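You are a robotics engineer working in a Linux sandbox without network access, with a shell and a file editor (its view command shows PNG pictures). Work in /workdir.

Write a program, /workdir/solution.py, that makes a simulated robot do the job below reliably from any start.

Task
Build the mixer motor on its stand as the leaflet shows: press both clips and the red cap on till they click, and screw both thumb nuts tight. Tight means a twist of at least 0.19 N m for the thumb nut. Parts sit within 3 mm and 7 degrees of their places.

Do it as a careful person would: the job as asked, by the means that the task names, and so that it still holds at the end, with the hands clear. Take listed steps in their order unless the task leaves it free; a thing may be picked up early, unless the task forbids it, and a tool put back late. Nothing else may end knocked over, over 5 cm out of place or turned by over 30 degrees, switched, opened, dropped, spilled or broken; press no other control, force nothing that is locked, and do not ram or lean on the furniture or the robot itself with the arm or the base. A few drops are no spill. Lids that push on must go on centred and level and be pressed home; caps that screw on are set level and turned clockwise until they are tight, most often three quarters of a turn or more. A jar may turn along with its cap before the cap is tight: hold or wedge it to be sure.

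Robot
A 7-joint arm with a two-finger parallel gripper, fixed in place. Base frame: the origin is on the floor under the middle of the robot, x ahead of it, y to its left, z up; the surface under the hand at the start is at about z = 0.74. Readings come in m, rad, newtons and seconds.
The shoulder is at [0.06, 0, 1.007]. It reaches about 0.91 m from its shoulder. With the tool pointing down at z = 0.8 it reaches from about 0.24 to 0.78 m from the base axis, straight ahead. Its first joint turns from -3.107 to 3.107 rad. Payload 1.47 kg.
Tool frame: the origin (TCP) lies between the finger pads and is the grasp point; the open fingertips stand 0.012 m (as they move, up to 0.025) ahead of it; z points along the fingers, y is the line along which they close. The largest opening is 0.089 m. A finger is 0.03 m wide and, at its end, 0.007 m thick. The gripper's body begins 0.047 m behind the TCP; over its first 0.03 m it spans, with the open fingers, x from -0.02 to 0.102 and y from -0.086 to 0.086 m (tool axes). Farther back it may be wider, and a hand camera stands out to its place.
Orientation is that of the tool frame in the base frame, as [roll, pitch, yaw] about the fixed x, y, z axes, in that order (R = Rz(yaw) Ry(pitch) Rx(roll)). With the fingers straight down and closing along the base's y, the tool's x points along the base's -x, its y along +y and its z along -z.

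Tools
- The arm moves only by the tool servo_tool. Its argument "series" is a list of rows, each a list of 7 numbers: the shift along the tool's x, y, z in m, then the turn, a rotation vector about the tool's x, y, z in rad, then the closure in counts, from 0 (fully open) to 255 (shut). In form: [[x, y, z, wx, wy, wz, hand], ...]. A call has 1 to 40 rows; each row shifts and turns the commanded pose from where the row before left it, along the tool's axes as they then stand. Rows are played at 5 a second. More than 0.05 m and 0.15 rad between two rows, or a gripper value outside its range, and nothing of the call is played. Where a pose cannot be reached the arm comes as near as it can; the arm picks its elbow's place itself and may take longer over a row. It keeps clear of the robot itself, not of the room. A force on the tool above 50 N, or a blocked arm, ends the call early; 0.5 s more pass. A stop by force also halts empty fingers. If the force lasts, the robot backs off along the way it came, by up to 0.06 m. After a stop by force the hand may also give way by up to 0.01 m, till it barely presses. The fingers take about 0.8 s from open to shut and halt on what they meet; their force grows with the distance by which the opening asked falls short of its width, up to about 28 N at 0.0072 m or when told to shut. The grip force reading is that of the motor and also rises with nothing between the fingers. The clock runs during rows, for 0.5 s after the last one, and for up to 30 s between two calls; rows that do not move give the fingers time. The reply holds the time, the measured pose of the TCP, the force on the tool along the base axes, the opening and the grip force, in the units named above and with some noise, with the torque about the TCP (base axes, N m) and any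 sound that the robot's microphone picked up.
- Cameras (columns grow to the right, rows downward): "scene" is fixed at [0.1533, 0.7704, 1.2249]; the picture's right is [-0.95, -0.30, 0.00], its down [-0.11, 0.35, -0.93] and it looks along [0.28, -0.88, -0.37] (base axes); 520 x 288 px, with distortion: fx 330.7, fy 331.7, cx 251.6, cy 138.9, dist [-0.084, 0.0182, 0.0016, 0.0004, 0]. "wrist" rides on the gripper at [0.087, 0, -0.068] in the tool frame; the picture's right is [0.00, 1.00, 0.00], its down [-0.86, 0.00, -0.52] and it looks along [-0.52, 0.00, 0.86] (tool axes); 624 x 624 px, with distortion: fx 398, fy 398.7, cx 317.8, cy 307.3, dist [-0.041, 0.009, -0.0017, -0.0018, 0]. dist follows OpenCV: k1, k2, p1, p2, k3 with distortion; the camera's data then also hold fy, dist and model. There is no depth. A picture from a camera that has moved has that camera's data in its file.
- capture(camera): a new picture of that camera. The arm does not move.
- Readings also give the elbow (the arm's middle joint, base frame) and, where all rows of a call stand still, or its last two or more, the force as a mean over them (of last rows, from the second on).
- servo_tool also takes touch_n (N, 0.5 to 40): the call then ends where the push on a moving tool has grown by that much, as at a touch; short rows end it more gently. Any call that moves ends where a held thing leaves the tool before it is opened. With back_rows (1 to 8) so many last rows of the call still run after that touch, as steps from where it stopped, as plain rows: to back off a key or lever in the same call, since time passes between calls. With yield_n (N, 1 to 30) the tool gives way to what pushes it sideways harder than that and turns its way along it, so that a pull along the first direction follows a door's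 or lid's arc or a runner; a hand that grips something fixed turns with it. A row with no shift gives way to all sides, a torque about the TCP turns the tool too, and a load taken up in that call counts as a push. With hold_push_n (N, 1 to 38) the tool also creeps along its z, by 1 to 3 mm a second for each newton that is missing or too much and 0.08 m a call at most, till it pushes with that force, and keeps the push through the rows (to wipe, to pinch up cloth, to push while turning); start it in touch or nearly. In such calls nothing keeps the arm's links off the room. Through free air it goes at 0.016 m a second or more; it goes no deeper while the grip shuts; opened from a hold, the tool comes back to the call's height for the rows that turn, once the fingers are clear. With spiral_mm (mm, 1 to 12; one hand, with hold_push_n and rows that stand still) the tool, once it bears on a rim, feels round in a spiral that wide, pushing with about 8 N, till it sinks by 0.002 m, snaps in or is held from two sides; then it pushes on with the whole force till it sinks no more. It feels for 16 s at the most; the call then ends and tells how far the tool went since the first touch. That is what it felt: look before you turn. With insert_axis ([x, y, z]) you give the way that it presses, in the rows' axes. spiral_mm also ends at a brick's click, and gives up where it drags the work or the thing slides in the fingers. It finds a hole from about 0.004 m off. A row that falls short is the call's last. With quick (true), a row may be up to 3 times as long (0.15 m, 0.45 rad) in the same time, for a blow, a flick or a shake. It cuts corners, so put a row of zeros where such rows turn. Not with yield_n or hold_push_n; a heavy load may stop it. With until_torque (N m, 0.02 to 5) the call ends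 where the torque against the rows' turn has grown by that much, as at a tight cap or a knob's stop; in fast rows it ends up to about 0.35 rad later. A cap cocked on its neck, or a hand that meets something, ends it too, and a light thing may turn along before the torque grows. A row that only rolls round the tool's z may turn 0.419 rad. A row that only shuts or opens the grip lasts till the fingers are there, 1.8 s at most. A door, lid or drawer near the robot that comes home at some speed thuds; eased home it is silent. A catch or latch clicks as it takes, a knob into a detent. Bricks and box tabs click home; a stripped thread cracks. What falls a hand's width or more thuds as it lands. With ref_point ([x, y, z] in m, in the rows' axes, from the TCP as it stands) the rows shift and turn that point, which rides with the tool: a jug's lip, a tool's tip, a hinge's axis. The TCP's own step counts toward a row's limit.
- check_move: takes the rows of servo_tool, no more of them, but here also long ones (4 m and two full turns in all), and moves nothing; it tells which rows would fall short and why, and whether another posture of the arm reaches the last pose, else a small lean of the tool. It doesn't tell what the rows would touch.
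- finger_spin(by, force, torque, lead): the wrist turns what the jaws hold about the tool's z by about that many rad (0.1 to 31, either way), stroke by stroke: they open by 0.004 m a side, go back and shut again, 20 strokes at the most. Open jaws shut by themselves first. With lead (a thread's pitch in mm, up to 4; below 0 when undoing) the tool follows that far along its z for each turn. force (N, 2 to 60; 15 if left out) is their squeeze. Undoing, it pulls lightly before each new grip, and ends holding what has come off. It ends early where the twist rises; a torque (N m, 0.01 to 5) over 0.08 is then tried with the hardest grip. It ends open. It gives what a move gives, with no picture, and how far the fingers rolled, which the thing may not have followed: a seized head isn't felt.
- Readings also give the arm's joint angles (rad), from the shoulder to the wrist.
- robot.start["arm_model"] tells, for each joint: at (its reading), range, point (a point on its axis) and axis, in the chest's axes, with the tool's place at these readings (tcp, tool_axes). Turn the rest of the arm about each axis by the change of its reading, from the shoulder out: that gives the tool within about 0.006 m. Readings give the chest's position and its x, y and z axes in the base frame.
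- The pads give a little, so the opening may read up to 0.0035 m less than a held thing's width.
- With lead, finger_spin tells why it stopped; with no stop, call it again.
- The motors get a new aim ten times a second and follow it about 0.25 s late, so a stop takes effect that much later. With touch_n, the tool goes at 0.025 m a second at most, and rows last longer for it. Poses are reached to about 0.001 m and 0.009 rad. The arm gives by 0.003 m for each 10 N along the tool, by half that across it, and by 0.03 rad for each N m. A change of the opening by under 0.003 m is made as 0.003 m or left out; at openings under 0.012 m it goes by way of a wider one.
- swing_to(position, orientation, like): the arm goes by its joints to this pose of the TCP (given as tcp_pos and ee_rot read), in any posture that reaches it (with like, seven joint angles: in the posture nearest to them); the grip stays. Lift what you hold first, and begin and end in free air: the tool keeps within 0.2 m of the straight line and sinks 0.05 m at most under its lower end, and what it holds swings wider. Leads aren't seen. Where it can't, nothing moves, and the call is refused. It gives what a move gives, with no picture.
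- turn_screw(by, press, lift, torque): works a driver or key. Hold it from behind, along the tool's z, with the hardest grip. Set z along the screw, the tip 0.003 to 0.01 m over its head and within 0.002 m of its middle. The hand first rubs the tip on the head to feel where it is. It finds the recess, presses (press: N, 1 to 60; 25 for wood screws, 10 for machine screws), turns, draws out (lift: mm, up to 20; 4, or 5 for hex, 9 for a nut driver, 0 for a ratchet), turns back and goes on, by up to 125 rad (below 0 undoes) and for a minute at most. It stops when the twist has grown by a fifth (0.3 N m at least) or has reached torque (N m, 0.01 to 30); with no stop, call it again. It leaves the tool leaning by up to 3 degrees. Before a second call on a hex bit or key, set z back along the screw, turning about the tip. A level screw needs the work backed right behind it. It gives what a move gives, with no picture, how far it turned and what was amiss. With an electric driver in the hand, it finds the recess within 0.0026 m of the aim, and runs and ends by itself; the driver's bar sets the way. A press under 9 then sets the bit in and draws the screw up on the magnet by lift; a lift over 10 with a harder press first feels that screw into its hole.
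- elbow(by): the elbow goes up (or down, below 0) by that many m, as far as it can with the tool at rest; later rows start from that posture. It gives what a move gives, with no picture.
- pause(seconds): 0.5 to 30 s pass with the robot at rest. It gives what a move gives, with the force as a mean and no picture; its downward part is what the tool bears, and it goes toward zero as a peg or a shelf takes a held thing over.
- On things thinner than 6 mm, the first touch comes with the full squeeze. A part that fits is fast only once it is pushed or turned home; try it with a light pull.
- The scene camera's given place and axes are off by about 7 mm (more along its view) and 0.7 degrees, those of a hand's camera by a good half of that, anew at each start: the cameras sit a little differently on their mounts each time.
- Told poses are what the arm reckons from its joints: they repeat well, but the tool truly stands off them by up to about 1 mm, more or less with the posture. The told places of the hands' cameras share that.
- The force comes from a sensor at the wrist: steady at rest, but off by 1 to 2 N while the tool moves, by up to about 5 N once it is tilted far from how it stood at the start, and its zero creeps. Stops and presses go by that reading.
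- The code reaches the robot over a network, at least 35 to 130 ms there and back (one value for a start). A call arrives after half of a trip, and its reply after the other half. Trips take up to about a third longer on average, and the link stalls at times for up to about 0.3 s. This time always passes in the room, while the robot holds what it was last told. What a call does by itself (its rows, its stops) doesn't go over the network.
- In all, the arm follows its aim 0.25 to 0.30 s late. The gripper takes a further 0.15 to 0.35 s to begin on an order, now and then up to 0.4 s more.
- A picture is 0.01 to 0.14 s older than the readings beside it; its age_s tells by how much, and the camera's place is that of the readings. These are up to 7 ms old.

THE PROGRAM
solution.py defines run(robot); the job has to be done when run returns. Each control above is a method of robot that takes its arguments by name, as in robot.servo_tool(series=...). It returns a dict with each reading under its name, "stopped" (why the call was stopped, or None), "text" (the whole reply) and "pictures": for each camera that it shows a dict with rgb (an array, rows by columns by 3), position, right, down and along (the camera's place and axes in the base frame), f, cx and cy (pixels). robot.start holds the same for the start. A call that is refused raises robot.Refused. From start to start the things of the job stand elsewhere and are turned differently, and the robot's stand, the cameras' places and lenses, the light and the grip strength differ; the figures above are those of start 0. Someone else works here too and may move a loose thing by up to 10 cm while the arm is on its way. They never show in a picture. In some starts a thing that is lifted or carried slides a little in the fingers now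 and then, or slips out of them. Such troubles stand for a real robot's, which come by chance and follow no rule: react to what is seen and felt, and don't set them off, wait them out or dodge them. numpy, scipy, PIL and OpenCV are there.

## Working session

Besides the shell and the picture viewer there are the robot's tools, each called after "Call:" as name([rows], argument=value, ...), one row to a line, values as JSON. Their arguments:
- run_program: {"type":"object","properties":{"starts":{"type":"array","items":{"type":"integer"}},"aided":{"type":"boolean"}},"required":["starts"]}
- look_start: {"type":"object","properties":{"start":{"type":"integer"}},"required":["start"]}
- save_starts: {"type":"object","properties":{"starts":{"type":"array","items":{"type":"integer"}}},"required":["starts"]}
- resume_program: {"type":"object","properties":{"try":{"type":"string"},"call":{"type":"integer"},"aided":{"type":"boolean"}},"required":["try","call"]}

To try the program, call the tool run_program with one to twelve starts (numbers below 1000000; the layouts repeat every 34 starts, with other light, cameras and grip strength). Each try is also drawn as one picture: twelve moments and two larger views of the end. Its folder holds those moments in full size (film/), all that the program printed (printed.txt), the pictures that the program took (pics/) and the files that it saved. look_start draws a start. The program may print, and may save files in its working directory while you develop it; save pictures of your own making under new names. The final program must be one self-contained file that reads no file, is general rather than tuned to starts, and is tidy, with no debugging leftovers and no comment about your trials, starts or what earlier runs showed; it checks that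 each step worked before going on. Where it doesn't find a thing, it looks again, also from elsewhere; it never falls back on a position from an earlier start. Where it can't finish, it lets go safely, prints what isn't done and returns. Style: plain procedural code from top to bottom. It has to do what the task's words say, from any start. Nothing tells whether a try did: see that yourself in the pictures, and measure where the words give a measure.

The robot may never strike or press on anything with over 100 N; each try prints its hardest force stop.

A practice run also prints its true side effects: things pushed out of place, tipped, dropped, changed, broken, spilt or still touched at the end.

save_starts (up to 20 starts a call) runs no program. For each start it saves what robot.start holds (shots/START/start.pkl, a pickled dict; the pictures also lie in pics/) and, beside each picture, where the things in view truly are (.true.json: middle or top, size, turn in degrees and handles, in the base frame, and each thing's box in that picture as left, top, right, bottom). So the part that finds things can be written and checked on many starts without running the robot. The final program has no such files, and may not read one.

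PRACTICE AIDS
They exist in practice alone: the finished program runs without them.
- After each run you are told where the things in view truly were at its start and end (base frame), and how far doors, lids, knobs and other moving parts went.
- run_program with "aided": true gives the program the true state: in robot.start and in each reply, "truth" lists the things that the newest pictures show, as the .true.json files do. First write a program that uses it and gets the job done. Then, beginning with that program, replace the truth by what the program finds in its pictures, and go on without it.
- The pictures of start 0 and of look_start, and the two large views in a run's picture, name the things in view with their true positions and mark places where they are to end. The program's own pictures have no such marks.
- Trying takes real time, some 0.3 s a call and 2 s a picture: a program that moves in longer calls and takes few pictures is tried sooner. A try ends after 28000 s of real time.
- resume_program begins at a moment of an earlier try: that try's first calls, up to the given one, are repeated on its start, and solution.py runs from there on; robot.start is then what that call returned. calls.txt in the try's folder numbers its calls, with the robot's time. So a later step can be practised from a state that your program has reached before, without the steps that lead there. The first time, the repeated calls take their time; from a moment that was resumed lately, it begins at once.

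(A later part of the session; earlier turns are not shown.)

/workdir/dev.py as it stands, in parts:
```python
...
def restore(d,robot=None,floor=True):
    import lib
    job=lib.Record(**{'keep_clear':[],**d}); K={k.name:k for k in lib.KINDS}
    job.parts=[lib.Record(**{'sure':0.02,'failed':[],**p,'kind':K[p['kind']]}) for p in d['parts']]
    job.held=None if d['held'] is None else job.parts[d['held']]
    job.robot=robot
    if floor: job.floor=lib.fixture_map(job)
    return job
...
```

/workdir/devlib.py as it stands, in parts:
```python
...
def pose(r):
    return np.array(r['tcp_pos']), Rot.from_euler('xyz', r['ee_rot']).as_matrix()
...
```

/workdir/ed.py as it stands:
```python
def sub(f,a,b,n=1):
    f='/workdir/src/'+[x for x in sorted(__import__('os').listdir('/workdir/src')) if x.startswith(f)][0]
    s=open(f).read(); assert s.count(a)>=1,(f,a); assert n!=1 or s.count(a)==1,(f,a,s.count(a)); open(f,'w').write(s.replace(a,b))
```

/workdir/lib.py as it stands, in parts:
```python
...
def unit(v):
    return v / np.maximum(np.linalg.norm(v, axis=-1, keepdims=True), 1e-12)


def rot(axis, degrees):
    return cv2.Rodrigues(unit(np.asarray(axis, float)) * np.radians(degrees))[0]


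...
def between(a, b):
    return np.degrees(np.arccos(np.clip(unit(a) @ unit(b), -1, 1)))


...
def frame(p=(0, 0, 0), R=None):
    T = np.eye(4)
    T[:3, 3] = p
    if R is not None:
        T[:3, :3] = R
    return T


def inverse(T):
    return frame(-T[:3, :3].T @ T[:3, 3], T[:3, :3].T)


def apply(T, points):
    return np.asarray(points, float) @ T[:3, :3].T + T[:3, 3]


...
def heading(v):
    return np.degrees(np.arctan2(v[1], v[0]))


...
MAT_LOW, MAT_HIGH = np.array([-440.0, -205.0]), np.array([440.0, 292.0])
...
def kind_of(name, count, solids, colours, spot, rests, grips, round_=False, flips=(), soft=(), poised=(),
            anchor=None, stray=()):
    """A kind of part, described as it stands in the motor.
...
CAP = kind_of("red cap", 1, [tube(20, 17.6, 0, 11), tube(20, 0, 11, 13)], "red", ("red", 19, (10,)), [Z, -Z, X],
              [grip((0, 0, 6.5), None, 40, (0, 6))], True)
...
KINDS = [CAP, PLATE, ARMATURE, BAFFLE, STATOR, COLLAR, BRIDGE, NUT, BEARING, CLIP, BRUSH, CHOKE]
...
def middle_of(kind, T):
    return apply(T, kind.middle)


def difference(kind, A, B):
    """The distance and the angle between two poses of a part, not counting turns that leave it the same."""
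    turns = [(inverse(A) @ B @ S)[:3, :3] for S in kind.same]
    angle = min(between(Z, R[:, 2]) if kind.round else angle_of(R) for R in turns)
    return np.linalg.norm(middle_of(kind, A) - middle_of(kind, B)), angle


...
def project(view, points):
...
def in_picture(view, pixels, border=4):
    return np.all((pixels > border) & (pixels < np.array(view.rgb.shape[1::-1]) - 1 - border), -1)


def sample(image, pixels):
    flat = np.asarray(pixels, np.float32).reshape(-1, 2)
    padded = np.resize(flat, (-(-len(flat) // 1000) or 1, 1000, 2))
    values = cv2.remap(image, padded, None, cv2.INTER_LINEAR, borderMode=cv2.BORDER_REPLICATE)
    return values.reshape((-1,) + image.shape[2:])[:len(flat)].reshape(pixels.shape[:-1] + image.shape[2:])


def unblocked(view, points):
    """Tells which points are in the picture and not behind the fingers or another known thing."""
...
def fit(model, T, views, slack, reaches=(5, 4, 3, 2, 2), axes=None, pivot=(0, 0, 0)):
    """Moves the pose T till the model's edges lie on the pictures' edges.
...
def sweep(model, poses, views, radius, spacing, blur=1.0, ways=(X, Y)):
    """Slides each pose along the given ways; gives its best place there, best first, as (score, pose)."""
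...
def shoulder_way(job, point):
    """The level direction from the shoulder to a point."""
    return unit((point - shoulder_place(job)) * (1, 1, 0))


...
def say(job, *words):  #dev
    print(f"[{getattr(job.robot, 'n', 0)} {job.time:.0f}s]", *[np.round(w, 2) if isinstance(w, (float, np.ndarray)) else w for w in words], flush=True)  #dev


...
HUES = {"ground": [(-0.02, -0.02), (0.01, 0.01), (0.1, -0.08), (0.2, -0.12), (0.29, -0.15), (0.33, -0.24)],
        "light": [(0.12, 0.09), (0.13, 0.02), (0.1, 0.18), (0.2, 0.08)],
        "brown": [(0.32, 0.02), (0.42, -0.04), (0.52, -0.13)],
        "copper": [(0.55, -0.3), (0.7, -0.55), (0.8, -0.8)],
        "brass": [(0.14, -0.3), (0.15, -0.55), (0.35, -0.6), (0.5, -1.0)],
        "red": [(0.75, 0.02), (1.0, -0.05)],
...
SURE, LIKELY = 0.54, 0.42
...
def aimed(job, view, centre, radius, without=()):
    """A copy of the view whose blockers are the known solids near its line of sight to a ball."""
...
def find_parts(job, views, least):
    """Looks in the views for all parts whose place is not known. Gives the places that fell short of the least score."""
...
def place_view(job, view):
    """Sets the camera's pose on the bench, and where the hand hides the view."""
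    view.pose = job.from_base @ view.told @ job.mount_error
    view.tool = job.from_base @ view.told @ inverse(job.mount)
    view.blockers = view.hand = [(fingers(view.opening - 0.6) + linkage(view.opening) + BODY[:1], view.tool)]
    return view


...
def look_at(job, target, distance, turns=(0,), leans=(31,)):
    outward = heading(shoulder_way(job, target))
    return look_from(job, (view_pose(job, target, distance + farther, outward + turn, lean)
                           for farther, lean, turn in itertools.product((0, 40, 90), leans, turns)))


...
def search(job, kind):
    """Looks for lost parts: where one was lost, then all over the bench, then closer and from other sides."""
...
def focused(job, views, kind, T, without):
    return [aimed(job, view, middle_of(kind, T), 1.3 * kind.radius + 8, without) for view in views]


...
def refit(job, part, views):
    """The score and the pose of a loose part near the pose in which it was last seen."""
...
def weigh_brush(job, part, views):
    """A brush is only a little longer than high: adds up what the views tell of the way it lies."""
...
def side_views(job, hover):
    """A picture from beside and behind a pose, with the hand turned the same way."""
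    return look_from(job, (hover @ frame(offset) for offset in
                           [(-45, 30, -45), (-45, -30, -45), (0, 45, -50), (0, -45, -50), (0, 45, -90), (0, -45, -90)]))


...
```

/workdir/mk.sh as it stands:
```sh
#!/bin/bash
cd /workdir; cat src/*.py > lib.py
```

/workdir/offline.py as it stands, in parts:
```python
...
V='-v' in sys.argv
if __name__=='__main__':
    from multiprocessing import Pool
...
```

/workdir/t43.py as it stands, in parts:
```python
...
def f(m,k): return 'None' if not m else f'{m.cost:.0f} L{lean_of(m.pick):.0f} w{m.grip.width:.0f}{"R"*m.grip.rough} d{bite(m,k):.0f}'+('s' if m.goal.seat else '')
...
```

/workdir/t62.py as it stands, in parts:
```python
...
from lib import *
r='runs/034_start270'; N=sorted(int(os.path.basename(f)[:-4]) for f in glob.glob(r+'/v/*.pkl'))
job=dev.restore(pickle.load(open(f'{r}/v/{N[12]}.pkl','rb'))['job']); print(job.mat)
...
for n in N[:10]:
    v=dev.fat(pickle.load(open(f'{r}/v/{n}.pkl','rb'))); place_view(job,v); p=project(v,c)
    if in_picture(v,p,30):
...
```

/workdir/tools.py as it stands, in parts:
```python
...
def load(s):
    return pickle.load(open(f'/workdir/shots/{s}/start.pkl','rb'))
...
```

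View /workdir/tmp/see.png

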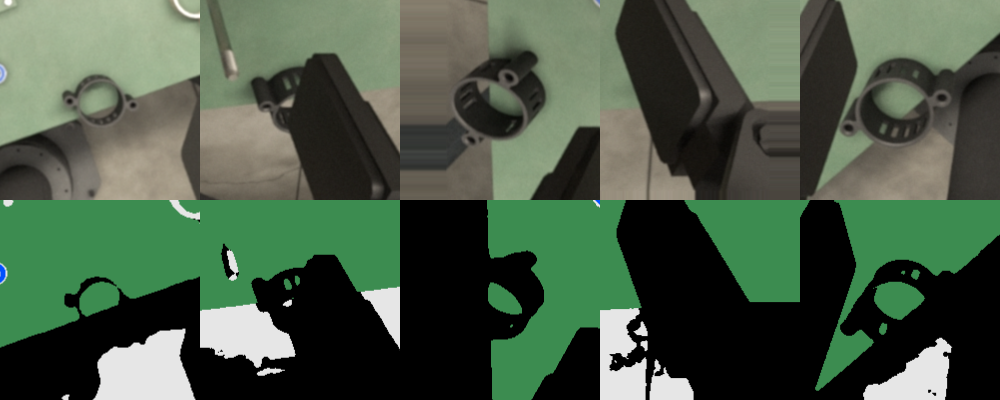

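```bash
cd /workdir && cp lib.py tmp/lib_old.py && python - <<'E'
from ed import sub
sub('45','''def overlap(kind, T, views):''','''def backdrop(view, points):
    """Where the sight lines through points meet the bench's level, and whether that is on the mat."""
    eye = view.pose[:3, 3]
    ground = eye + (points - eye) * (eye[2] / np.maximum(eye[2] - points[..., 2:], 1))
    return ground, np.all((ground[..., :2] > MAT_LOW + 3) & (ground[..., :2] < MAT_HIGH - 3), -1)


def overlap(kind, T, views):''')
sub('45','''        ground = eye + (P - eye) * (eye[2] / np.maximum(eye[2] - P[:, 2:], 1))
        plain = np.all((ground[:, :2] > MAT_LOW + 3) & (ground[:, :2] < MAT_HIGH - 3), 1) & unblocked(view, ground)
''','''        ground, on_mat = backdrop(view, P)
''')
sub('45','''        counted = plain | inside & (kind.colours[0] not in ("dark", "light", "blue"))
''','''        counted = on_mat & unblocked(view, ground) | inside & (kind.colours[0] not in ROOM_COLOURS)
''')
sub('45','''COLOURS = list(HUES)
''','''COLOURS = list(HUES)
ROOM_COLOURS = ("dark", "light", "blue")
''')
sub('45','''            total += sample(paint, pixels) * in_picture(view, pixels)[..., None]
''','''            telling = backdrop(view, places)[1] | (names.split()[0] not in ROOM_COLOURS)
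            total += sample(paint, pixels) * (in_picture(view, pixels) & telling)[..., None]
''')
E
./mk.sh && cat > t63.py <<'E'
"""rank of the true place among likely_spots, old against new code, on saved surveys"""
import pickle,dev,lib,glob,os,sys,importlib.util
from lib import *
sp=importlib.util.spec_from_file_location('old','tmp/lib_old.py'); old=importlib.util.module_from_spec(sp); sp.loader.exec_module(old)
from multiprocessing import Pool
def one(r):
    N=sorted(int(os.path.basename(f)[:-4]) for f in glob.glob(r+'/v/*.pkl')); D=[pickle.load(open(f'{r}/v/{n}.pkl','rb')) for n in N[:10]]
    job=dev.restore(pickle.load(open(f'{r}/cp_0.pkl','rb'))[1]); V=[place_view(job,dev.fat(d)) for d in D]
    true=[(p,p.pose) for p in job.parts]
    for p in job.parts: p.pose=None
    out=[]
    for kind in KINDS:
        mine=[(p,T) for p,T in true if p.kind is kind]
        if kind.spot[0].split()[0] in ROOM_COLOURS:
            S=[f(job,kind,V) for f in (old.likely_spots,likely_spots)]
            for p,T in mine:
                c=apply(T,kind.anchor) if T is not None else np.array([122,-188,0.])
                R=[min([(i,round(np.linalg.norm((s-c)[:2]))) for i,s in enumerate(x) if np.linalg.norm((s-c)[:2])<0.3*kind.spot[1]+9]+[(99,0)]) for x in S]
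                if R[0][0]!=R[1][0] and max(R[0][0],R[1][0])>=kind.count or R[1][0]>kind.count+1 or abs(R[0][1]-R[1][1])>3: out.append(f'{kind.name[-6:]}({c[0]:.0f},{c[1]:.0f}) {R[0]}>{R[1]}'.replace(', ','/'))
        for p,T in mine: p.pose=T
    return r[5:]+' '+'  '.join(out) if out else ''
if __name__=='__main__':
    for t in Pool(2).imap(one,sorted(sum([glob.glob(f'runs/{a}') for a in sys.argv[1:]],[]))):
        if t: print(t,flush=True)
E
OMP_NUM_THREADS=1 timeout 560 python t63.py '034_start*' '033_start*' '031_start*'
```

```text
031_start204 stator(7,-131) (0/8)>(0/4)
031_start208 collar(275,-111) (2/2)>(1/2)
031_start211 baffle(117,-168) (4/3)>(0/3)  collar(373,-35) (4/2)>(1/2)
031_start222 collar(336,-138) (1/1)>(0/1)
031_start223 collar(141,3) (1/1)>(0/1)
031_start225 collar(285,-153) (3/4)>(0/4)
031_start234 collar(332,-134) (2/1)>(0/1)  bridge(371,127) (2/5)>(0/1)
031_start235 baffle(103,-122) (1/3)>(0/3)  collar(242,-107) (2/3)>(0/3)
033_start1023 collar(306,-83) (1/3)>(0/3)
033_start252 collar(32,-79) (4/2)>(1/2)
033_start254 baffle(129,-145) (1/1)>(0/1)
033_start255 stator(-26,-168) (1/9)>(0/7)  collar(306,-65) (3/2)>(1/2)  brush(122,-188) (99/0)>(99/0)
033_start256 baffle(369,-9) (1/3)>(0/1)  collar(335,-138) (2/1)>(0/1)
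033_start257 collar(141,3) (2/1)>(0/1)
033_start259 collar(285,-153) (1/4)>(0/4)
033_start260 stator(-8,-144) (0/7)>(0/3)
034_start260 stator(-9,-144) (0/7)>(0/3)
034_start261 collar(334,-91) (2/3)>(0/3)
034_start262 collar(264,-144) (5/3)>(1/3)
034_start263 collar(307,-177) (2/5)>(0/9)
034_start264 collar(211,10) (3/1)>(1/1)
034_start265 collar(334,-133) (2/2)>(0/2)
034_start267 collar(211,6) (2/1)>(0/1)  earing(-54,-100) (1/1)>(2/1)  earing(-419,-66) (2/1)>(3/1)
034_start268 collar(331,-134) (3/2)>(0/2)  bridge(371,127) (1/5)>(0/1)
034_start269 baffle(102,-122) (2/3)>(1/3)  collar(242,-107) (3/3)>(1/3)
034_start270 baffle(122,-188) (8/7)>(0/12)
034_start271 collar(369,-154) (2/1)>(1/1)
```

```bash
cd /workdir && grep -A3 -B3 "no free way" runs/034_start26[49]/printed.txt | cut -d/ -f3- | cut -c13-190; echo; grep -A14 "PLAN red cap" runs/034_start262/printed.txt | cut -c1-170
```

```text
[393 611s] PLAN bearing 9.81 w 26 lean 20 6 lift 2.77 seat
[397 618s] refit 0.72 [0.41 1.33] [-345.75   83.31    9.83] 26.66 T[0.3,0.8,-0.7] tilt28
[397 618s] NOWAY False [0.97 0.9  0.03 0.98 0.05 1.6  0.22] [-344.23  102.21   61.46]
Trying again: there is no free way for the arm.
[399 621s] PLAN bearing 10.51 w 26 lean 21 6 lift 3.36 seat
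[402 625s] refit 0.71 [0.51 0.29] [-345.8    83.72   10.14] 26.43 T[0.3,0.4,-1.,] tilt28
[405 628s] refit 0.71 [0.19 2.36] [-345.89   83.34    9.95] 28.39 T[0.4,0.7,-0.8] tilt28

[435 691s] PLAN bridge 9.1 w 34 lean 35 35 lift 0.0 seat
[441 703s] refit 0.75 [0.42 0.07] [294.69  92.75  16.44] 0.0 T[0.5,-1.2,0.2]
[441 703s] NOWAY False [ 0.07  0.98  0.08  1.21  0.31  0.39 -0.57] [293.29  89.26  75.63]
Trying again: there is no free way for the arm.
[443 706s] PLAN bridge 9.96 w 34 lean 40 40 lift 0.0 seat
[446 712s] refit 0.73 [0.46 0.08] [294.24  92.67  16.38] 0.0 T[0.9,-1.1,0.3]
[448 714s] refit 0.75 [0.67 0.03] [294.3   92.31  16.76] 0.0 T[0.9,-0.8,-0.1]

[452 681s] PLAN red cap 1.78 w 40 lean 0 0 lift 0.0 seat
[455 685s] refit 0.85 [0.67 0.  ] [-246.95 -175.33    6.37] 0.0 T[0.6,-0.7,0.3]
[458 689s] refit 0.84 [0.68 0.  ] [-247.01 -175.36    6.27] 0.0 T[0.7,-0.7,0.4]
[461 694s] grip 39.6 40 25.8 [0.  0.2 0. ] [ 0.05 -0.59  0.35]
[462 695s] carry [70, 70, 70, 70, 70, 70, 70, 70, 70, 99, 168, 227]
[467 704s] hold 0.31 0.71 [-0.72 -0.02 -1.41] [-0.88  0.  ] T[0.2,-0.4,0.9]
[467 704s] host 0.67 [-0.41 -0.19  1.08] 0.0
[469 708s] set 3.59 True [-0.75  0.39] [ -1.12   0.21 143.17]
[470 708s] yield 3.49 True [-0.61  0.67] [-0.3  0.5  0.3]
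[473 710s] hold 0.72 0.75 [ 0.14  0.01 -0.11] [-0.36 -0.  ] T[0.4,0.3,0.6]
[473 710s] host 0.66 [-0.44 -0.25  0.4 ] 0.0
   [475] servo_tool {'heard': 'snap'}
[475 713s] set -0.51 True [ 0.43 -0.28] [  0.03  -0.44 138.39]
[475 713s] press True 2.0 [0.2 0.2 0.3] [ 0.43 -0.28  0.  ]
[481 719s] host 0.63 [-0.04  0.08  0.71] 0.0
```

```bash
cd /workdir && cat > t64.py <<'E'
"""full find_parts on saved surveys; prints parts not found or found elsewhere than in the run"""
import pickle,dev,lib,glob,os,sys
from lib import *
from multiprocessing import Pool
lib.say=lambda *a:None
def one(r):
    N=sorted(int(os.path.basename(f)[:-4]) for f in glob.glob(r+'/v/*.pkl')); D=[pickle.load(open(f'{r}/v/{n}.pkl','rb')) for n in N[:10]]
    job=dev.restore(pickle.load(open(f'{r}/cp_0.pkl','rb'))[1]); V=[place_view(job,dev.fat(d)) for d in D]
    true=[(p.kind,p.pose) for p in job.parts]
    for p in job.parts: p.pose=None
    doubt=find_parts(job,V,SURE); out=[]
    for k,T in true:
        if T is None: out.append(f'{k.name} was None now '+str([middle_of(k,p.pose).round().tolist() for p in job.parts if p.kind is k and p.pose is not None])); continue
        d=min([difference(k,T,p.pose) for p in job.parts if p.kind is k and p.pose is not None]+[(999,0)])
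        if d[0]>3 or d[1]>10: out.append(f'{k.name} {d[0]:.0f}/{d[1]:.0f}'+(' doubt' if any(np.linalg.norm(x-middle_of(k,T))<15 for x in doubt[:6]) else ''))
    return r[5:]+' '+'; '.join(out) if out else ''
if __name__=='__main__':
    for t in Pool(2).imap(one,sorted(sum([glob.glob(f'runs/{a}') for a in sys.argv[1:]],[]))):
        if t: print(t,flush=True)
E
OMP_NUM_THREADS=1 timeout 570 python t64.py '034_start*' '033_start*' '031_start*' '030_start*'; grep -A40 "PLAN red cap" runs/034_start266/printed.txt | head -24 | cut -c1-150
```

```text
030_start158 armature 999/0 doubt
030_start160 armature 999/0 doubt
030_start162 thumb nut 4/1
030_start184 collar was None now [[32.0, -79.0, 9.0]]
031_start226 armature 999/0 doubt
031_start235 choke was None now [[-101.0, -82.0, 5.0]]
033_start252 armature 999/0 doubt
033_start254 brush 1/90
033_start255 brush was None now [[-278.0, -60.0, 17.0]]
033_start258 armature 999/0 doubt; brush 205/75 doubt
033_start260 armature 999/0 doubt
034_start260 armature 999/0 doubt
034_start270 air baffle was None now [[122.0, -188.0, 15.0]]
[442 684s] PLAN red cap 11.8 w 40 lean 50 40 lift 0.0 [-279.46  -41.67   28.91]
[446 697s] refit 0.76 [1.93 0.  ] [-174.04  -38.93   15.35] 180.0 T[-1.8,0.1,-0.4]
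[449 700s] refit 0.66 [1.5 0. ] [-174.58  -39.11   15.09] 180.0 T[-1.2,0.3,-0.2]
[452 704s] grip 40.2 40 20.3 [-0.3 -0.1 -0.1] [ 0.18 -0.03 -0.07]
[453 706s] carry [76, 73, 84, 84, 84, 84, 84, 84, 84, 84, 84, 84, 84, 84, 84]
[456 715s] hold 0.34 0.35 [-0.46 -0.01  0.66] [0.04 0.01] T[0.4,0.7,-1.2] tilt90
[458 718s] set 0.19 True [ 0.24 -0.39] [-279.27  -42.08   29.11]
[460 720s] PLAN red cap 10.89 w 40 lean 35 55 lift 0.0 seat
[465 727s] refit 0.76 [0.59 0.46] [-278.52  -48.29   28.9 ] 90.0 T[-0.5,-0.8,-1.,] tilt90
[469 732s] refit 0.79 [0.5  0.45] [-278.37  -48.28   29.08] 90.0 T[-0.7,-0.8,-1.2] tilt90
[472 738s] grip 39.8 40 20.9 [-0.4  0.1  0. ] [-0.21 -0.21  0.14]
[473 739s] carry [97, 97, 97, 97, 97, 97, 97, 97, 97, 97, 97, 97, 184, 186, 238]
[480 753s] hold 0.58 0.0 [0.49 0.02 0.12] [-0.09  0.02] T?
[480 753s] host 0.6 [-0.32 -0.68  0.5 ] 0.0
[482 756s] set 8.24 True [ 0.06 -0.09] [ -0.31  -0.76 147.22]
[483 757s] yield 7.94 True [-0.01  0.83] [0.  0.7 1.1]
[487 760s] hold 0.57 0.57 [ 0.06  0.01 -0.04] [0.   0.01] T?
[487 760s] host 0.6 [-0.4  -0.61  0.52] 0.0
[489 763s] set 7.99 True [ 0.15 -0.49] [ -0.3   -1.13 146.99]
[490 764s] yield 7.99 True [0.21 0.71] [0.1 0.5 1.6]
   [491] servo_tool {'the tool went since the first touch': [-0.001, -0.0006, -0.0001]}
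[491 782s] spiral [ 0.15 -0.07  7.79] [ 0.  -1.4  7.1]
[496 787s] resync [-1.9  -0.71 -0.81] 0.3
[498 788s] hold 0.53 0.55 [-0.1   0.   -0.13] [ 0.28 -0.  ] T?
```

```bash
cd /workdir; grep -A60 "PLAN red cap" runs/034_start266/printed.txt | sed -n 25,52p | cut -c1-140; python see.py 034_start266 480:"red cap" 2>&1 | tail -2; python - <<'E'
import pickle,dev,cv2,numpy as np,glob
T=[]
for n in (469,480,487,498):
    try: v=dev.fat(pickle.load(open(f'runs/034_start266/v/{n}.pkl','rb'))); T.append(cv2.resize(v.rgb[200:600,110:510],(280,280)))
    except Exception as e: print(e)
cv2.imwrite('tmp/see.png',np.hstack(T)[...,::-1])
E
```

```text
[498 788s] host 0.54 [-0.41 -0.61  0.57] 0.0
[500 791s] set 8.15 True [0.67 0.01] [  0.28  -0.57 147.22]
[501 792s] yield 7.95 True [1.16 1.07] [-0.2  0.5  1.5]
   [502] servo_tool {'the tool went since the first touch': [-0.0033, 0.0003, -0.0001]}
[502 809s] spiral [-1.38 -0.49  8.05] [ 0.6 -1.   6.7]
Trying again: the red cap does not go to its place.
[507 815s] carry [200, 186, 181, 98, 98, 98, 98, 98, 98, 98, 98, 98, 74, 83]
[521 844s] find red cap [0.77] [[-282.0, -48.0, 29.0]]
[521 844s] PLAN red cap 17.87 w 40 lean 35 55 lift 0.0 seat
[524 850s] refit 0.75 [0.55 0.37] [-282.15  -48.7    28.91] 90.0 T[0.3,-0.4,-1.,] tilt90
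[528 856s] refit 0.7 [0.62 0.32] [-281.46  -48.24   28.72] 90.0 T[-0.4,-0.8,-0.8] tilt90
[531 862s] grip 39.4 40 20.4 [-0.3 -0.1  0. ] [-0.42 -0.03  0.61]
[532 864s] carry [97, 97, 97, 97, 97, 97, 97, 97, 97, 97, 97, 97, 184, 186, 238]
[539 878s] hold 0.52 0.0 [-0.08 -0.07 -0.36] [ 0.13 -0.06] T?
[539 878s] host 0.26 [-0.67  0.06  0.5 ] 0.0
[541 881s] set 8.24 True [-0.18 -0.6 ] [ -0.88  -0.5  147.22]
[542 882s] yield 8.04 True [0.17 0.32] [-0.1  0.6  1.2]
[543 883s] carry [184, 184, 184, 184, 184]
[546 887s] hold 0.53 0.54 [ 0.08 -0.03 -0.1 ] [ 0.02 -0.01] T?
[546 887s] host 0.28 [-0.57 -0.06  0.46] 0.0
[548 890s] set 8.27 True [-0.05 -0.26] [ -0.67  -0.34 147.21]
[549 891s] yield 8.17 True [0.09 1.3 ] [0.1 0.5 1.5]
   [550] servo_tool {'the tool went since the first touch': [-0.0043, -0.0028, 0.0], 'stopped in row 3': 'it sank and bears again, or is hel
[550 898s] spiral [-0.67 -3.59  8.17] [0.6 1.3 0.9]
[553 902s] carry [184, 184, 184, 184, 184]
[557 907s] hold 0.52 0.53 [ 0.1   0.   -0.09] [-0.04 -0.03] T?
[557 907s] host 0.44 [-0.76 -0.73  0.41] -0.0
[559 909s] set 8.39 True [ 0.51 -0.46] [ -0.26  -1.26 147.31]
```

View /workdir/tmp/see.png

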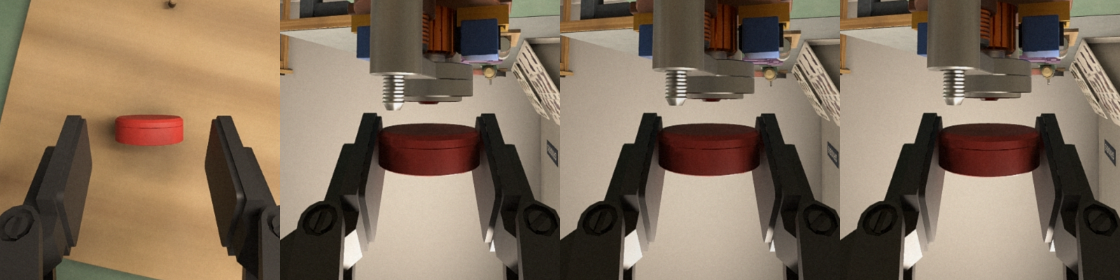

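```bash
cd /workdir; grep "find red\|forget red" runs/034_start266/printed.txt | cut -c1-120; cat > t65.py <<'E'
"""collects views of the loose cap with its true tilt"""
import pickle,dev,lib,glob,os,sys
from lib import *
S=[]
for r in sorted(glob.glob('runs/02[3-7]_start*')+glob.glob('runs/03[0134]_start*')):
    if not os.path.exists(r+'/cp_0.pkl'): continue
    base=pickle.load(open(r+'/cp_0.pkl','rb'))[1]; k=0
    for n in sorted(int(os.path.basename(f)[:-4]) for f in glob.glob(r+'/v/*.pkl')):
        d=pickle.load(open(f'{r}/v/{n}.pkl','rb')); t=[t for t in d.get('truth') or [] if t['name']=='bearing cap']
        if not t: continue
        c=apply(base['from_base'],np.array(t[0]['centre'])*1000); held=d['job']['held']
        if c[2]>32 or held is not None and d['job']['parts'][held]['kind']=='red cap': continue
        pose=base['from_base']@d['told']@base['mount_error']; dist=np.linalg.norm(pose[:3,3]-c)
        v=Record(**{**d,'pose':pose}); p=project(v,c)
        if np.all((p>60)&(p<564)) and dist<520: S.append((r,n,c,t[0]['tilt'],dist))
pickle.dump(S,open('tmp/caps.pkl','wb')); import collections
print(len(S),collections.Counter(round(s[3]/45)*45 for s in S),sorted({(s[0][5:]) for s in S if s[3]>150}))
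E
OMP_NUM_THREADS=1 python t65.py && python - <<'E'
import pickle,dev,cv2,numpy as np
from lib import *
S=pickle.load(open('tmp/caps.pkl','rb'))
def tile(s):
    job=dev.restore(pickle.load(open(s[0]+'/cp_0.pkl','rb'))[1],floor=False); v=place_view(job,dev.fat(pickle.load(open(f'{s[0]}/v/{s[1]}.pkl','rb'))))
    h=int(400*56/s[4]); return cv2.resize(cv2.getRectSubPix(v.rgb,(h,h),tuple(map(float,project(v,s[2])))),(110,110))
A=[s for s in S if '034_start266' in s[0] and s[3]<20]; A=A[:5]+A[-3:]; B=[s for s in S if s[3]>150]; B=B[::max(len(B)//8,1)][:8]
cv2.imwrite('tmp/see.png',np.vstack([np.hstack([tile(s) for s in R]+[np.zeros((110,110,3),np.uint8)]*(8-len(R))) for R in (A,B)])[...,::-1])
E
```

```text
[21 30s] find red cap [0.75] [[-176.0, -39.0, 16.0]]
[521 844s] find red cap [0.77] [[-282.0, -48.0, 29.0]]
[578 959s] find red cap [0.76] [[-282.0, -49.0, 29.0]]
[605 995s] find red cap [0.94] [[-283.0, -26.0, 16.0]]
1882 Counter({0: 1644, 180: 165, 45: 61, 90: 12}) ['023_start37', '023_start67', '034_start266']
```

View /workdir/tmp/see.png

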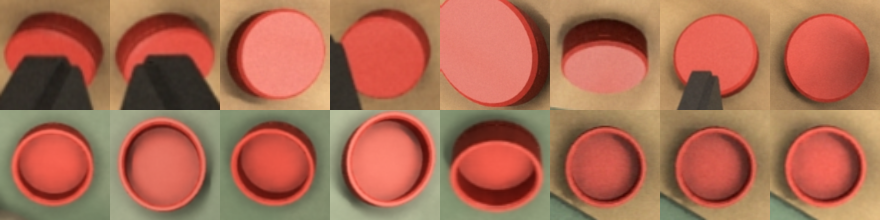

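```bash
cd /workdir && cat > t66.py <<'E'
import pickle,dev,lib,sys
from lib import *
from multiprocessing import Pool
S=pickle.load(open('tmp/caps.pkl','rb'))
S=[s for i,s in enumerate(S) if s[3]>60 or i%3==0 or '266' in s[0]]
def feat(T,v):
    eye=apply(inverse(T),v.pose[:3,3]); up=eye[2]>6.5
    u,w=np.meshgrid(*[np.arange(-16,16.1,0.8)]*2); d=np.dstack([u,w])[np.hypot(u,w)<16]
    P=np.c_[d,np.full(len(d),13.0*up)]; P=P[unblocked(v,apply(T,P))]
    e=eye-P.mean(0) if len(P) else eye; slant=np.degrees(np.arccos(abs(e[2])/np.linalg.norm(e)))
    if len(P)<500: return None
    g=np.log(sample(v.rgb.astype(np.float32),project(v,apply(T,P))).sum(-1)+10)
    A=np.c_[np.ones(len(P)),P[:,:2]]; res=g-A@np.linalg.lstsq(A,g,rcond=None)[0]
    return slant,len(P),res.std(),np.percentile(np.abs(res),75),up
def one(s):
    d=pickle.load(open(f'{s[0]}/v/{s[1]}.pkl','rb')); job=dev.restore(pickle.load(open(s[0]+'/cp_0.pkl','rb'))[1],floor=False); v=place_view(job,dev.fat(d))
    v=aimed(job,v,s[2],35,[p for p in job.parts])
    Rs=[np.eye(3)] if s[3]<5 or s[3]>175 else [rot(Z,a)@rot(Y,s[3]) for a in range(0,360,10)]
    T=sweep(CAP.model,[frame(s[2],R)@frame(-CAP.middle) for R in Rs],[v],3,0.5)[0][1]
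    T,m=fit(CAP.model,T,[v],(1,1,0.5,2,2,2),(3,2,2),pivot=CAP.middle); f=feat(T,v)
    return f and (s[3],s[4],m)+f+(s[0][5:],s[1])
if __name__=='__main__':
    R=[r for r in Pool(2).map(one,S) if r]; pickle.dump(R,open('tmp/capf.pkl','wb'))
    for name,sel in (('up',lambda t:t<60),('down',lambda t:t>150)):
        for lo,hi in ((0,12),(12,20),(20,35),(35,55),(55,90)):
            x=np.array([r[5:7] for r in R if sel(r[0]) and lo<=r[3]<hi and r[2]>0.3])
            if len(x): print(name,lo,hi,len(x),np.percentile(x[:,0],(0,5,50,95,99,100)).round(3),np.percentile(x[:,1],(0,5,50,95,99,100)).round(3))
    for r in R:
        if 60<r[0]<150: print(r[-2:],np.round(r[2:8],2).tolist())
E
OMP_NUM_THREADS=1 timeout 550 python t66.py
```

```text
up 0 12 25 [0.004 0.005 0.014 0.058 0.059 0.059] [0.005 0.006 0.014 0.04  0.041 0.042]
up 12 20 60 [0.004 0.004 0.013 0.331 0.523 0.546] [0.004 0.005 0.015 0.341 0.56  0.576]
up 20 35 107 [0.004 0.004 0.011 0.219 0.272 0.278] [0.004 0.005 0.013 0.212 0.311 0.325]
up 35 55 219 [0.003 0.004 0.012 0.222 0.377 0.433] [0.004 0.005 0.014 0.221 0.452 0.531]
up 55 90 57 [0.005 0.007 0.014 0.186 0.288 0.299] [0.005 0.007 0.013 0.142 0.261 0.269]
down 0 12 29 [0.174 0.174 0.18  0.19  0.192 0.192] [0.173 0.174 0.202 0.209 0.212 0.213]
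down 12 20 31 [0.144 0.171 0.203 0.259 0.279 0.287] [0.136 0.178 0.194 0.255 0.289 0.303]
down 20 35 58 [0.19  0.191 0.236 0.376 0.379 0.381] [0.196 0.214 0.273 0.472 0.476 0.477]
down 35 55 29 [0.213 0.253 0.294 0.307 0.309 0.309] [0.261 0.312 0.358 0.372 0.375 0.376]
down 55 90 2 [0.245 0.246 0.249 0.252 0.252 0.253] [0.287 0.288 0.294 0.299 0.3   0.3  ]
('034_start266', 465) [0.85, 89.97, 1247.0, 0.03, 0.03, 0.0]
('034_start266', 469) [0.64, 85.18, 1247.0, 0.03, 0.03, 0.0]
('034_start266', 519) [0.61, 77.14, 1247.0, 0.02, 0.03, 0.0]
('034_start266', 521) [0.77, 85.79, 1247.0, 0.06, 0.06, 0.0]
('034_start266', 524) [0.84, 89.99, 1247.0, 0.03, 0.03, 0.0]
('034_start266', 528) [0.66, 84.92, 1247.0, 0.03, 0.03, 0.0]
('034_start266', 576) [0.61, 76.96, 1247.0, 0.03, 0.03, 0.0]
('034_start266', 578) [0.75, 85.11, 1247.0, 0.05, 0.06, 0.0]
('034_start266', 581) [0.5, 78.46, 1247.0, 0.02, 0.03, 0.0]
('034_start266', 583) [0.51, 56.64, 1247.0, 0.03, 0.04, 1.0]
('034_start266', 628) [0.66, 89.26, 1247.0, 0.03, 0.02, 0.0]
('034_start266', 632) [0.68, 85.0, 1247.0, 0.17, 0.2, 0.0]
```

```bash
cd /workdir && python - <<'E'
from ed import sub
sub('45','''            hollow_shows = kind is CAP and flat[2, 2] < -0.9
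            results.append((np.sqrt(match * overlap(kind, flat, views)) + 0.12 * hollow_shows, flat))
''','''            results.append((np.sqrt(match * overlap(kind, flat, views)), flat))
''')
sub('20','''PLATE = kind_of(
''','''CAP_TURNED_OVER = frame(CAP.middle, rot(X, 180)) @ frame(-CAP.middle)
PLATE = kind_of(
''')
sub('70','''def carried(kind, old, new):''','''def face_views(job, part):
    """A picture of one of the faces of a cap that stands on its rim."""
    if part.kind is not CAP or abs(part.pose[2, 2]) > 0.5:
        return []
    middle = middle_of(CAP, part.pose)
    facing = heading(part.pose[:3, 2]) - heading(shoulder_way(job, middle))
    return look_at(job, middle, 170, facing + np.array([0, 180, 30, 210, -30, 150]), (-10, 0))


def weigh_cap(job, part, views):
    """The cap's closed face is the evenly shaded one: turns its pose over if the views show it the other way round."""
    grid = np.array(list(itertools.product(np.arange(-16, 16.1, 0.8), repeat=2)))
    disc, faces = grid[np.linalg.norm(grid, axis=1) < 16], []
    for view in focused(job, views, CAP, part.pose, [part]):
        sight = unit(apply(inverse(part.pose), view.pose[:3, 3]) - CAP.middle)
        P = apply(part.pose, np.c_[disc, np.full(len(disc), CAP.top * (sight[2] > 0))])
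        free = unblocked(view, P)
        if abs(sight[2]) > 0.35 and free.mean() > 0.6:
            shade = np.log(sample(view.rgb.astype(np.float32), project(view, P[free])).sum(1) + 10)
            plane = np.c_[disc[free], np.ones(len(shade))]
            faces.append((np.percentile(np.abs(shade - plane @ np.linalg.lstsq(plane, shade, rcond=None)[0]), 75), sight[2] > 0))
    say(job, "faces", np.array(faces, float).ravel())  #dev
    if faces and (min(faces)[0] < 0.09) != min(faces)[1]:
        part.pose = part.pose @ CAP_TURNED_OVER


def carried(kind, old, new):''')
sub('70','''    views = side_views(job, hover)
    for last in (False, True):''','''    views = face_views(job, part) + side_views(job, hover)
    for last in (False, True):''')
sub('70','''                weigh_brush(job, part, views)
''','''                weigh_brush(job, part, views)
            if last and kind is CAP:
                weigh_cap(job, part, views)
''')
E
./mk.sh && cat > t67.py <<'E'
"""weigh_cap on the approach views of all dev runs"""
import pickle,dev,lib,glob,re,os
from lib import *
from multiprocessing import Pool
def one(r):
    out=[]; L=open(r+'/printed.txt').read().split('\n')
    for i,l in enumerate(L):
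        if 'PLAN red cap' in l:
            R=[x for x in L[i+1:i+4] if ' refit ' in x][:2]; N=[int(re.match(r'\[(\d+)',x)[1]) for x in R]
            if len(N)<2 or not all(os.path.exists(f'{r}/v/{n}.pkl') for n in N): continue
            D=[pickle.load(open(f'{r}/v/{n}.pkl','rb')) for n in N]; job=dev.restore(D[-1]['job']); V=[place_view(job,dev.fat(d)) for d in D]
            part=next(p for p in job.parts if p.kind is CAP); F=[]; lib.say=lambda j,w,f:F.append(f)
            tilt=re.search(r'tilt(\d+)',R[-1]); tilt=int(tilt[1]) if tilt else 0
            if part.pose is None: continue
            sc,part.pose=refit(job,part,V); weigh_cap(job,part,V); mine=between(Z,part.pose[:3,2])
            out.append((r[5:],N[-1],tilt,round(mine),round(float(sc),2),F[0][::2].round(2).tolist()))
    return out
if __name__=='__main__':
    R=sum(Pool(2).map(one,sorted(glob.glob('runs/02[2-467]_start*')+glob.glob('runs/03[0134]_start*'))),[])
    print(len(R),'worst upright',sorted(min(r[5]) for r in R if r[2]<45 and r[5])[-5:])
    for r in R:
        if abs(r[2]-r[3])>30 or r[2]>45 or not r[5] or max(r[5])>0.07: print(r)
E
OMP_NUM_THREADS=1 timeout 550 python t67.py
```

```text
111 worst upright [0.03, 0.04, 0.04, 0.05, 0.06]
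('022_start12', 409, 0, 0, 0.83, [0.01, 0.09])
('022_start14', 389, 10, 28, 0.64, [0.04, 0.09])
('022_start14', 394, 10, 29, 0.49, [0.02, 0.12])
('022_start18', 353, 11, 12, 0.78, [0.02, 0.09])
('022_start22', 374, 0, 0, 0.79, [0.02, 0.17])
('024_start43', 382, 0, 0, 0.77, [0.01, 0.12])
('024_start53', 540, 0, 0, 0.77, [0.01, 0.09])
('024_start60', 484, 0, 0, 0.77, [0.01, 0.1])
('026_start110', 407, 0, 0, 0.76, [0.03, 0.13])
('026_start136', 421, 18, 18, 0.78, [0.04, 0.15])
('027_start139', 570, 0, 0, 0.82, [0.02, 0.15])
('027_start145', 424, 0, 2, 0.76, [0.01, 0.1])
('027_start146', 410, 0, 1, 0.77, [0.01, 0.1])
('027_start152', 455, 0, 1, 0.77, [0.03, 0.1])
('027_start154', 835, 0, 11, 0.73, [0.02, 0.08])
('030_start158', 507, 0, 0, 0.83, [0.02, 0.19])
('030_start162', 493, 0, 0, 0.8, [0.01, 0.11])
('030_start184', 435, 0, 11, 0.77, [0.01, 0.11])
('031_start225', 556, 0, 0, 0.8, [0.02, 0.08])
('031_start226', 431, 0, 0, 0.79, [0.01, 0.18])
('031_start234', 491, 0, 0, 0.84, [0.01, 0.08])
('031_start235', 513, 0, 0, 0.82, [0.02, 0.08])
('033_start1023', 428, 0, 0, 0.78, [0.02, 0.16])
('033_start252', 402, 10, 11, 0.8, [0.01, 0.1])
('033_start256', 412, 11, 12, 0.74, [0.02, 0.09])
('034_start264', 428, 0, 0, 0.81, [0.02, 0.1])
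('034_start266', 469, 90, 90, 0.79, [])
('034_start266', 528, 90, 90, 0.7, [])
('034_start266', 583, 90, 90, 0.6, [0.04])
('034_start266', 612, 180, 180, 0.78, [0.38, 0.22])
('034_start266', 632, 90, 90, 0.73, [])
('034_start269', 496, 0, 0, 0.83, [0.03, 0.1])
```

```bash
cd /workdir && python - <<'E'
from ed import sub
sub('70','''        free = unblocked(view, P)
        if abs(sight[2]) > 0.35 and free.mean() > 0.6:
            shade = np.log(sample(view.rgb.astype(np.float32), project(view, P[free])).sum(1) + 10)
            plane = np.c_[disc[free], np.ones(len(shade))]
''','''        rgb = sample(view.rgb.astype(np.float32), project(view, P))
        free = unblocked(view, P) & (rgb[:, 0] > 1.35 * rgb[:, 1])
        if abs(sight[2]) > 0.35 and free.mean() > 0.6:
            shade, plane = np.log(rgb[free].sum(1) + 10), np.c_[disc[free], np.ones(free.sum())]
''')
sub('70','(min(faces)[0] < 0.09)','(min(faces)[0] < 0.1)')
E
./mk.sh && sed -i 's/max(r\[5\])>0.07/max(r[5])>0.085/' t67.py && OMP_NUM_THREADS=1 timeout 280 python t67.py; cat > t68.py <<'E'
import pickle,dev,lib
from lib import *
from multiprocessing import Pool
S=[s for s in pickle.load(open('tmp/caps.pkl','rb')) if s[3]>150]
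def one(s):
    d=pickle.load(open(f'{s[0]}/v/{s[1]}.pkl','rb')); job=dev.restore(pickle.load(open(s[0]+'/cp_0.pkl','rb'))[1]); v=place_view(job,dev.fat(d))
    part=next(p for p in job.parts if p.kind is CAP); job.parts=[part]; part.pose=frame(s[2])@frame(-CAP.middle); F=[]; lib.say=lambda j,w,f:F.append(f)
    sc,part.pose=refit(job,part,[v]); weigh_cap(job,part,[v]); return (F[0][0],part.pose[2,2],sc,refit(job,part,[v])[0]) if len(F[0]) else (np.nan,)*4
if __name__=='__main__':
    R=np.array(Pool(2).map(one,S)); ok=~np.isnan(R[:,0]); print(len(R),ok.sum(),(R[ok,1]<0).sum(),np.percentile(R[ok][:,[0,2,3]],(0,5,50),axis=0).T.round(2))
E
OMP_NUM_THREADS=1 timeout 280 python t68.py
```

```text
111 worst upright [0.03, 0.04, 0.04, 0.05, 0.06]
('022_start12', 409, 0, 0, 0.83, [0.01, 0.09])
('022_start14', 389, 10, 28, 0.64, [0.04, 0.09])
('022_start14', 394, 10, 29, 0.49, [0.02, 0.12])
('022_start18', 353, 11, 12, 0.78, [0.02, 0.09])
('022_start22', 374, 0, 0, 0.79, [0.02, 0.17])
('024_start43', 382, 0, 0, 0.77, [0.01, 0.12])
('024_start53', 540, 0, 0, 0.77, [0.01, 0.09])
('024_start60', 484, 0, 0, 0.77, [0.01, 0.1])
('026_start110', 407, 0, 0, 0.76, [0.03, 0.13])
('026_start136', 421, 18, 18, 0.78, [0.04, 0.15])
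('027_start139', 570, 0, 0, 0.82, [0.02, 0.15])
('027_start145', 424, 0, 2, 0.76, [0.01, 0.1])
('027_start146', 410, 0, 1, 0.77, [0.01, 0.1])
('027_start152', 455, 0, 1, 0.77, [0.03, 0.1])
('030_start158', 507, 0, 0, 0.83, [0.02, 0.19])
('030_start162', 493, 0, 0, 0.8, [0.01, 0.11])
('030_start184', 435, 0, 11, 0.77, [0.01, 0.11])
('031_start226', 431, 0, 0, 0.79, [0.01, 0.18])
('033_start1023', 428, 0, 0, 0.78, [0.02, 0.16])
('033_start252', 402, 10, 11, 0.8, [0.01, 0.1])
('033_start256', 412, 11, 12, 0.74, [0.02, 0.09])
('034_start264', 428, 0, 0, 0.81, [0.02, 0.1])
('034_start266', 469, 90, 90, 0.79, [])
('034_start266', 528, 90, 90, 0.7, [])
('034_start266', 583, 90, 90, 0.6, [0.04])
('034_start266', 612, 180, 180, 0.78, [0.38, 0.22])
('034_start266', 632, 90, 90, 0.73, [])
('034_start269', 496, 0, 0, 0.83, [0.03, 0.1])
165 147 147 [[0.14 0.18 0.26]
 [0.78 0.79 0.85]
 [0.71 0.72 0.78]]
```

```bash
cd /workdir && cat > t69.py <<'E'
import pickle,dev,lib,glob,re,os
from lib import *
grid=np.array(list(itertools.product(np.arange(-16,16.1,0.8),repeat=2))); disc=grid[np.linalg.norm(grid,axis=1)<16]
def feats(job,part,v):
    view=focused(job,[v],CAP,part.pose,[part])[0]; sight=unit(apply(inverse(part.pose),view.pose[:3,3])-CAP.middle)
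    P=apply(part.pose,np.c_[disc,np.full(len(disc),CAP.top*(sight[2]>0))]); free=unblocked(view,P)
    if free.mean()<0.6: return None
    g=np.log(sample(view.rgb.astype(np.float32),project(view,P[free])).sum(1)+10); out=[]
    for deg in (1,2,3):
        A=np.polynomial.polynomial.polyvander2d(*(disc[free].T/16),[deg,deg]); A=A[:,[i*(deg+1)+j for i in range(deg+1) for j in range(deg+1) if i+j<=deg]]
        out.append(np.percentile(np.abs(g-A@np.linalg.lstsq(A,g,rcond=None)[0]),75))
    return out
U=[];tiles=[]
for r,n in [('022_start22',374),('030_start158',507),('031_start226',431),('033_start1023',428),('027_start139',570),('026_start136',421),('026_start110',407),('022_start14',394)]:
    d=pickle.load(open(f'runs/{r}/v/{n}.pkl','rb')); job=dev.restore(d['job']); v=place_view(job,dev.fat(d)); part=next(p for p in job.parts if p.kind is CAP)
    part.pose=refit(job,part,[v])[1]; U.append(feats(job,part,v)); tiles.append(cv2.resize(cv2.getRectSubPix(v.rgb,(200,200),tuple(map(float,project(v,middle_of(CAP,part.pose))))),(100,100)))
print(np.array(U).T.round(3)); cv2.imwrite('tmp/see.png',np.hstack(tiles)[...,::-1]); D=[]
for s in [s for s in pickle.load(open('tmp/caps.pkl','rb')) if s[3]>150 and s[4]<330]:
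    d=pickle.load(open(f'{s[0]}/v/{s[1]}.pkl','rb')); job=dev.restore(pickle.load(open(s[0]+'/cp_0.pkl','rb'))[1]); v=place_view(job,dev.fat(d))
    part=next(p for p in job.parts if p.kind is CAP); job.parts=[part]; part.pose=frame(s[2])@frame(-CAP.middle); part.pose=refit(job,part,[v])[1]; f=feats(job,part,v)
    if f: D.append(f)
print(len(D),np.percentile(D,(0,5,50),axis=0).T.round(3))
E
OMP_NUM_THREADS=1 timeout 400 python t69.py
```

```text
[[0.168 0.195 0.18  0.162 0.153 0.151 0.125 0.218]
 [0.091 0.104 0.103 0.07  0.061 0.15  0.081 0.167]
 [0.068 0.069 0.069 0.056 0.049 0.079 0.067 0.11 ]]
133 [[0.137 0.177 0.251]
 [0.066 0.09  0.118]
 [0.055 0.058 0.083]]
```

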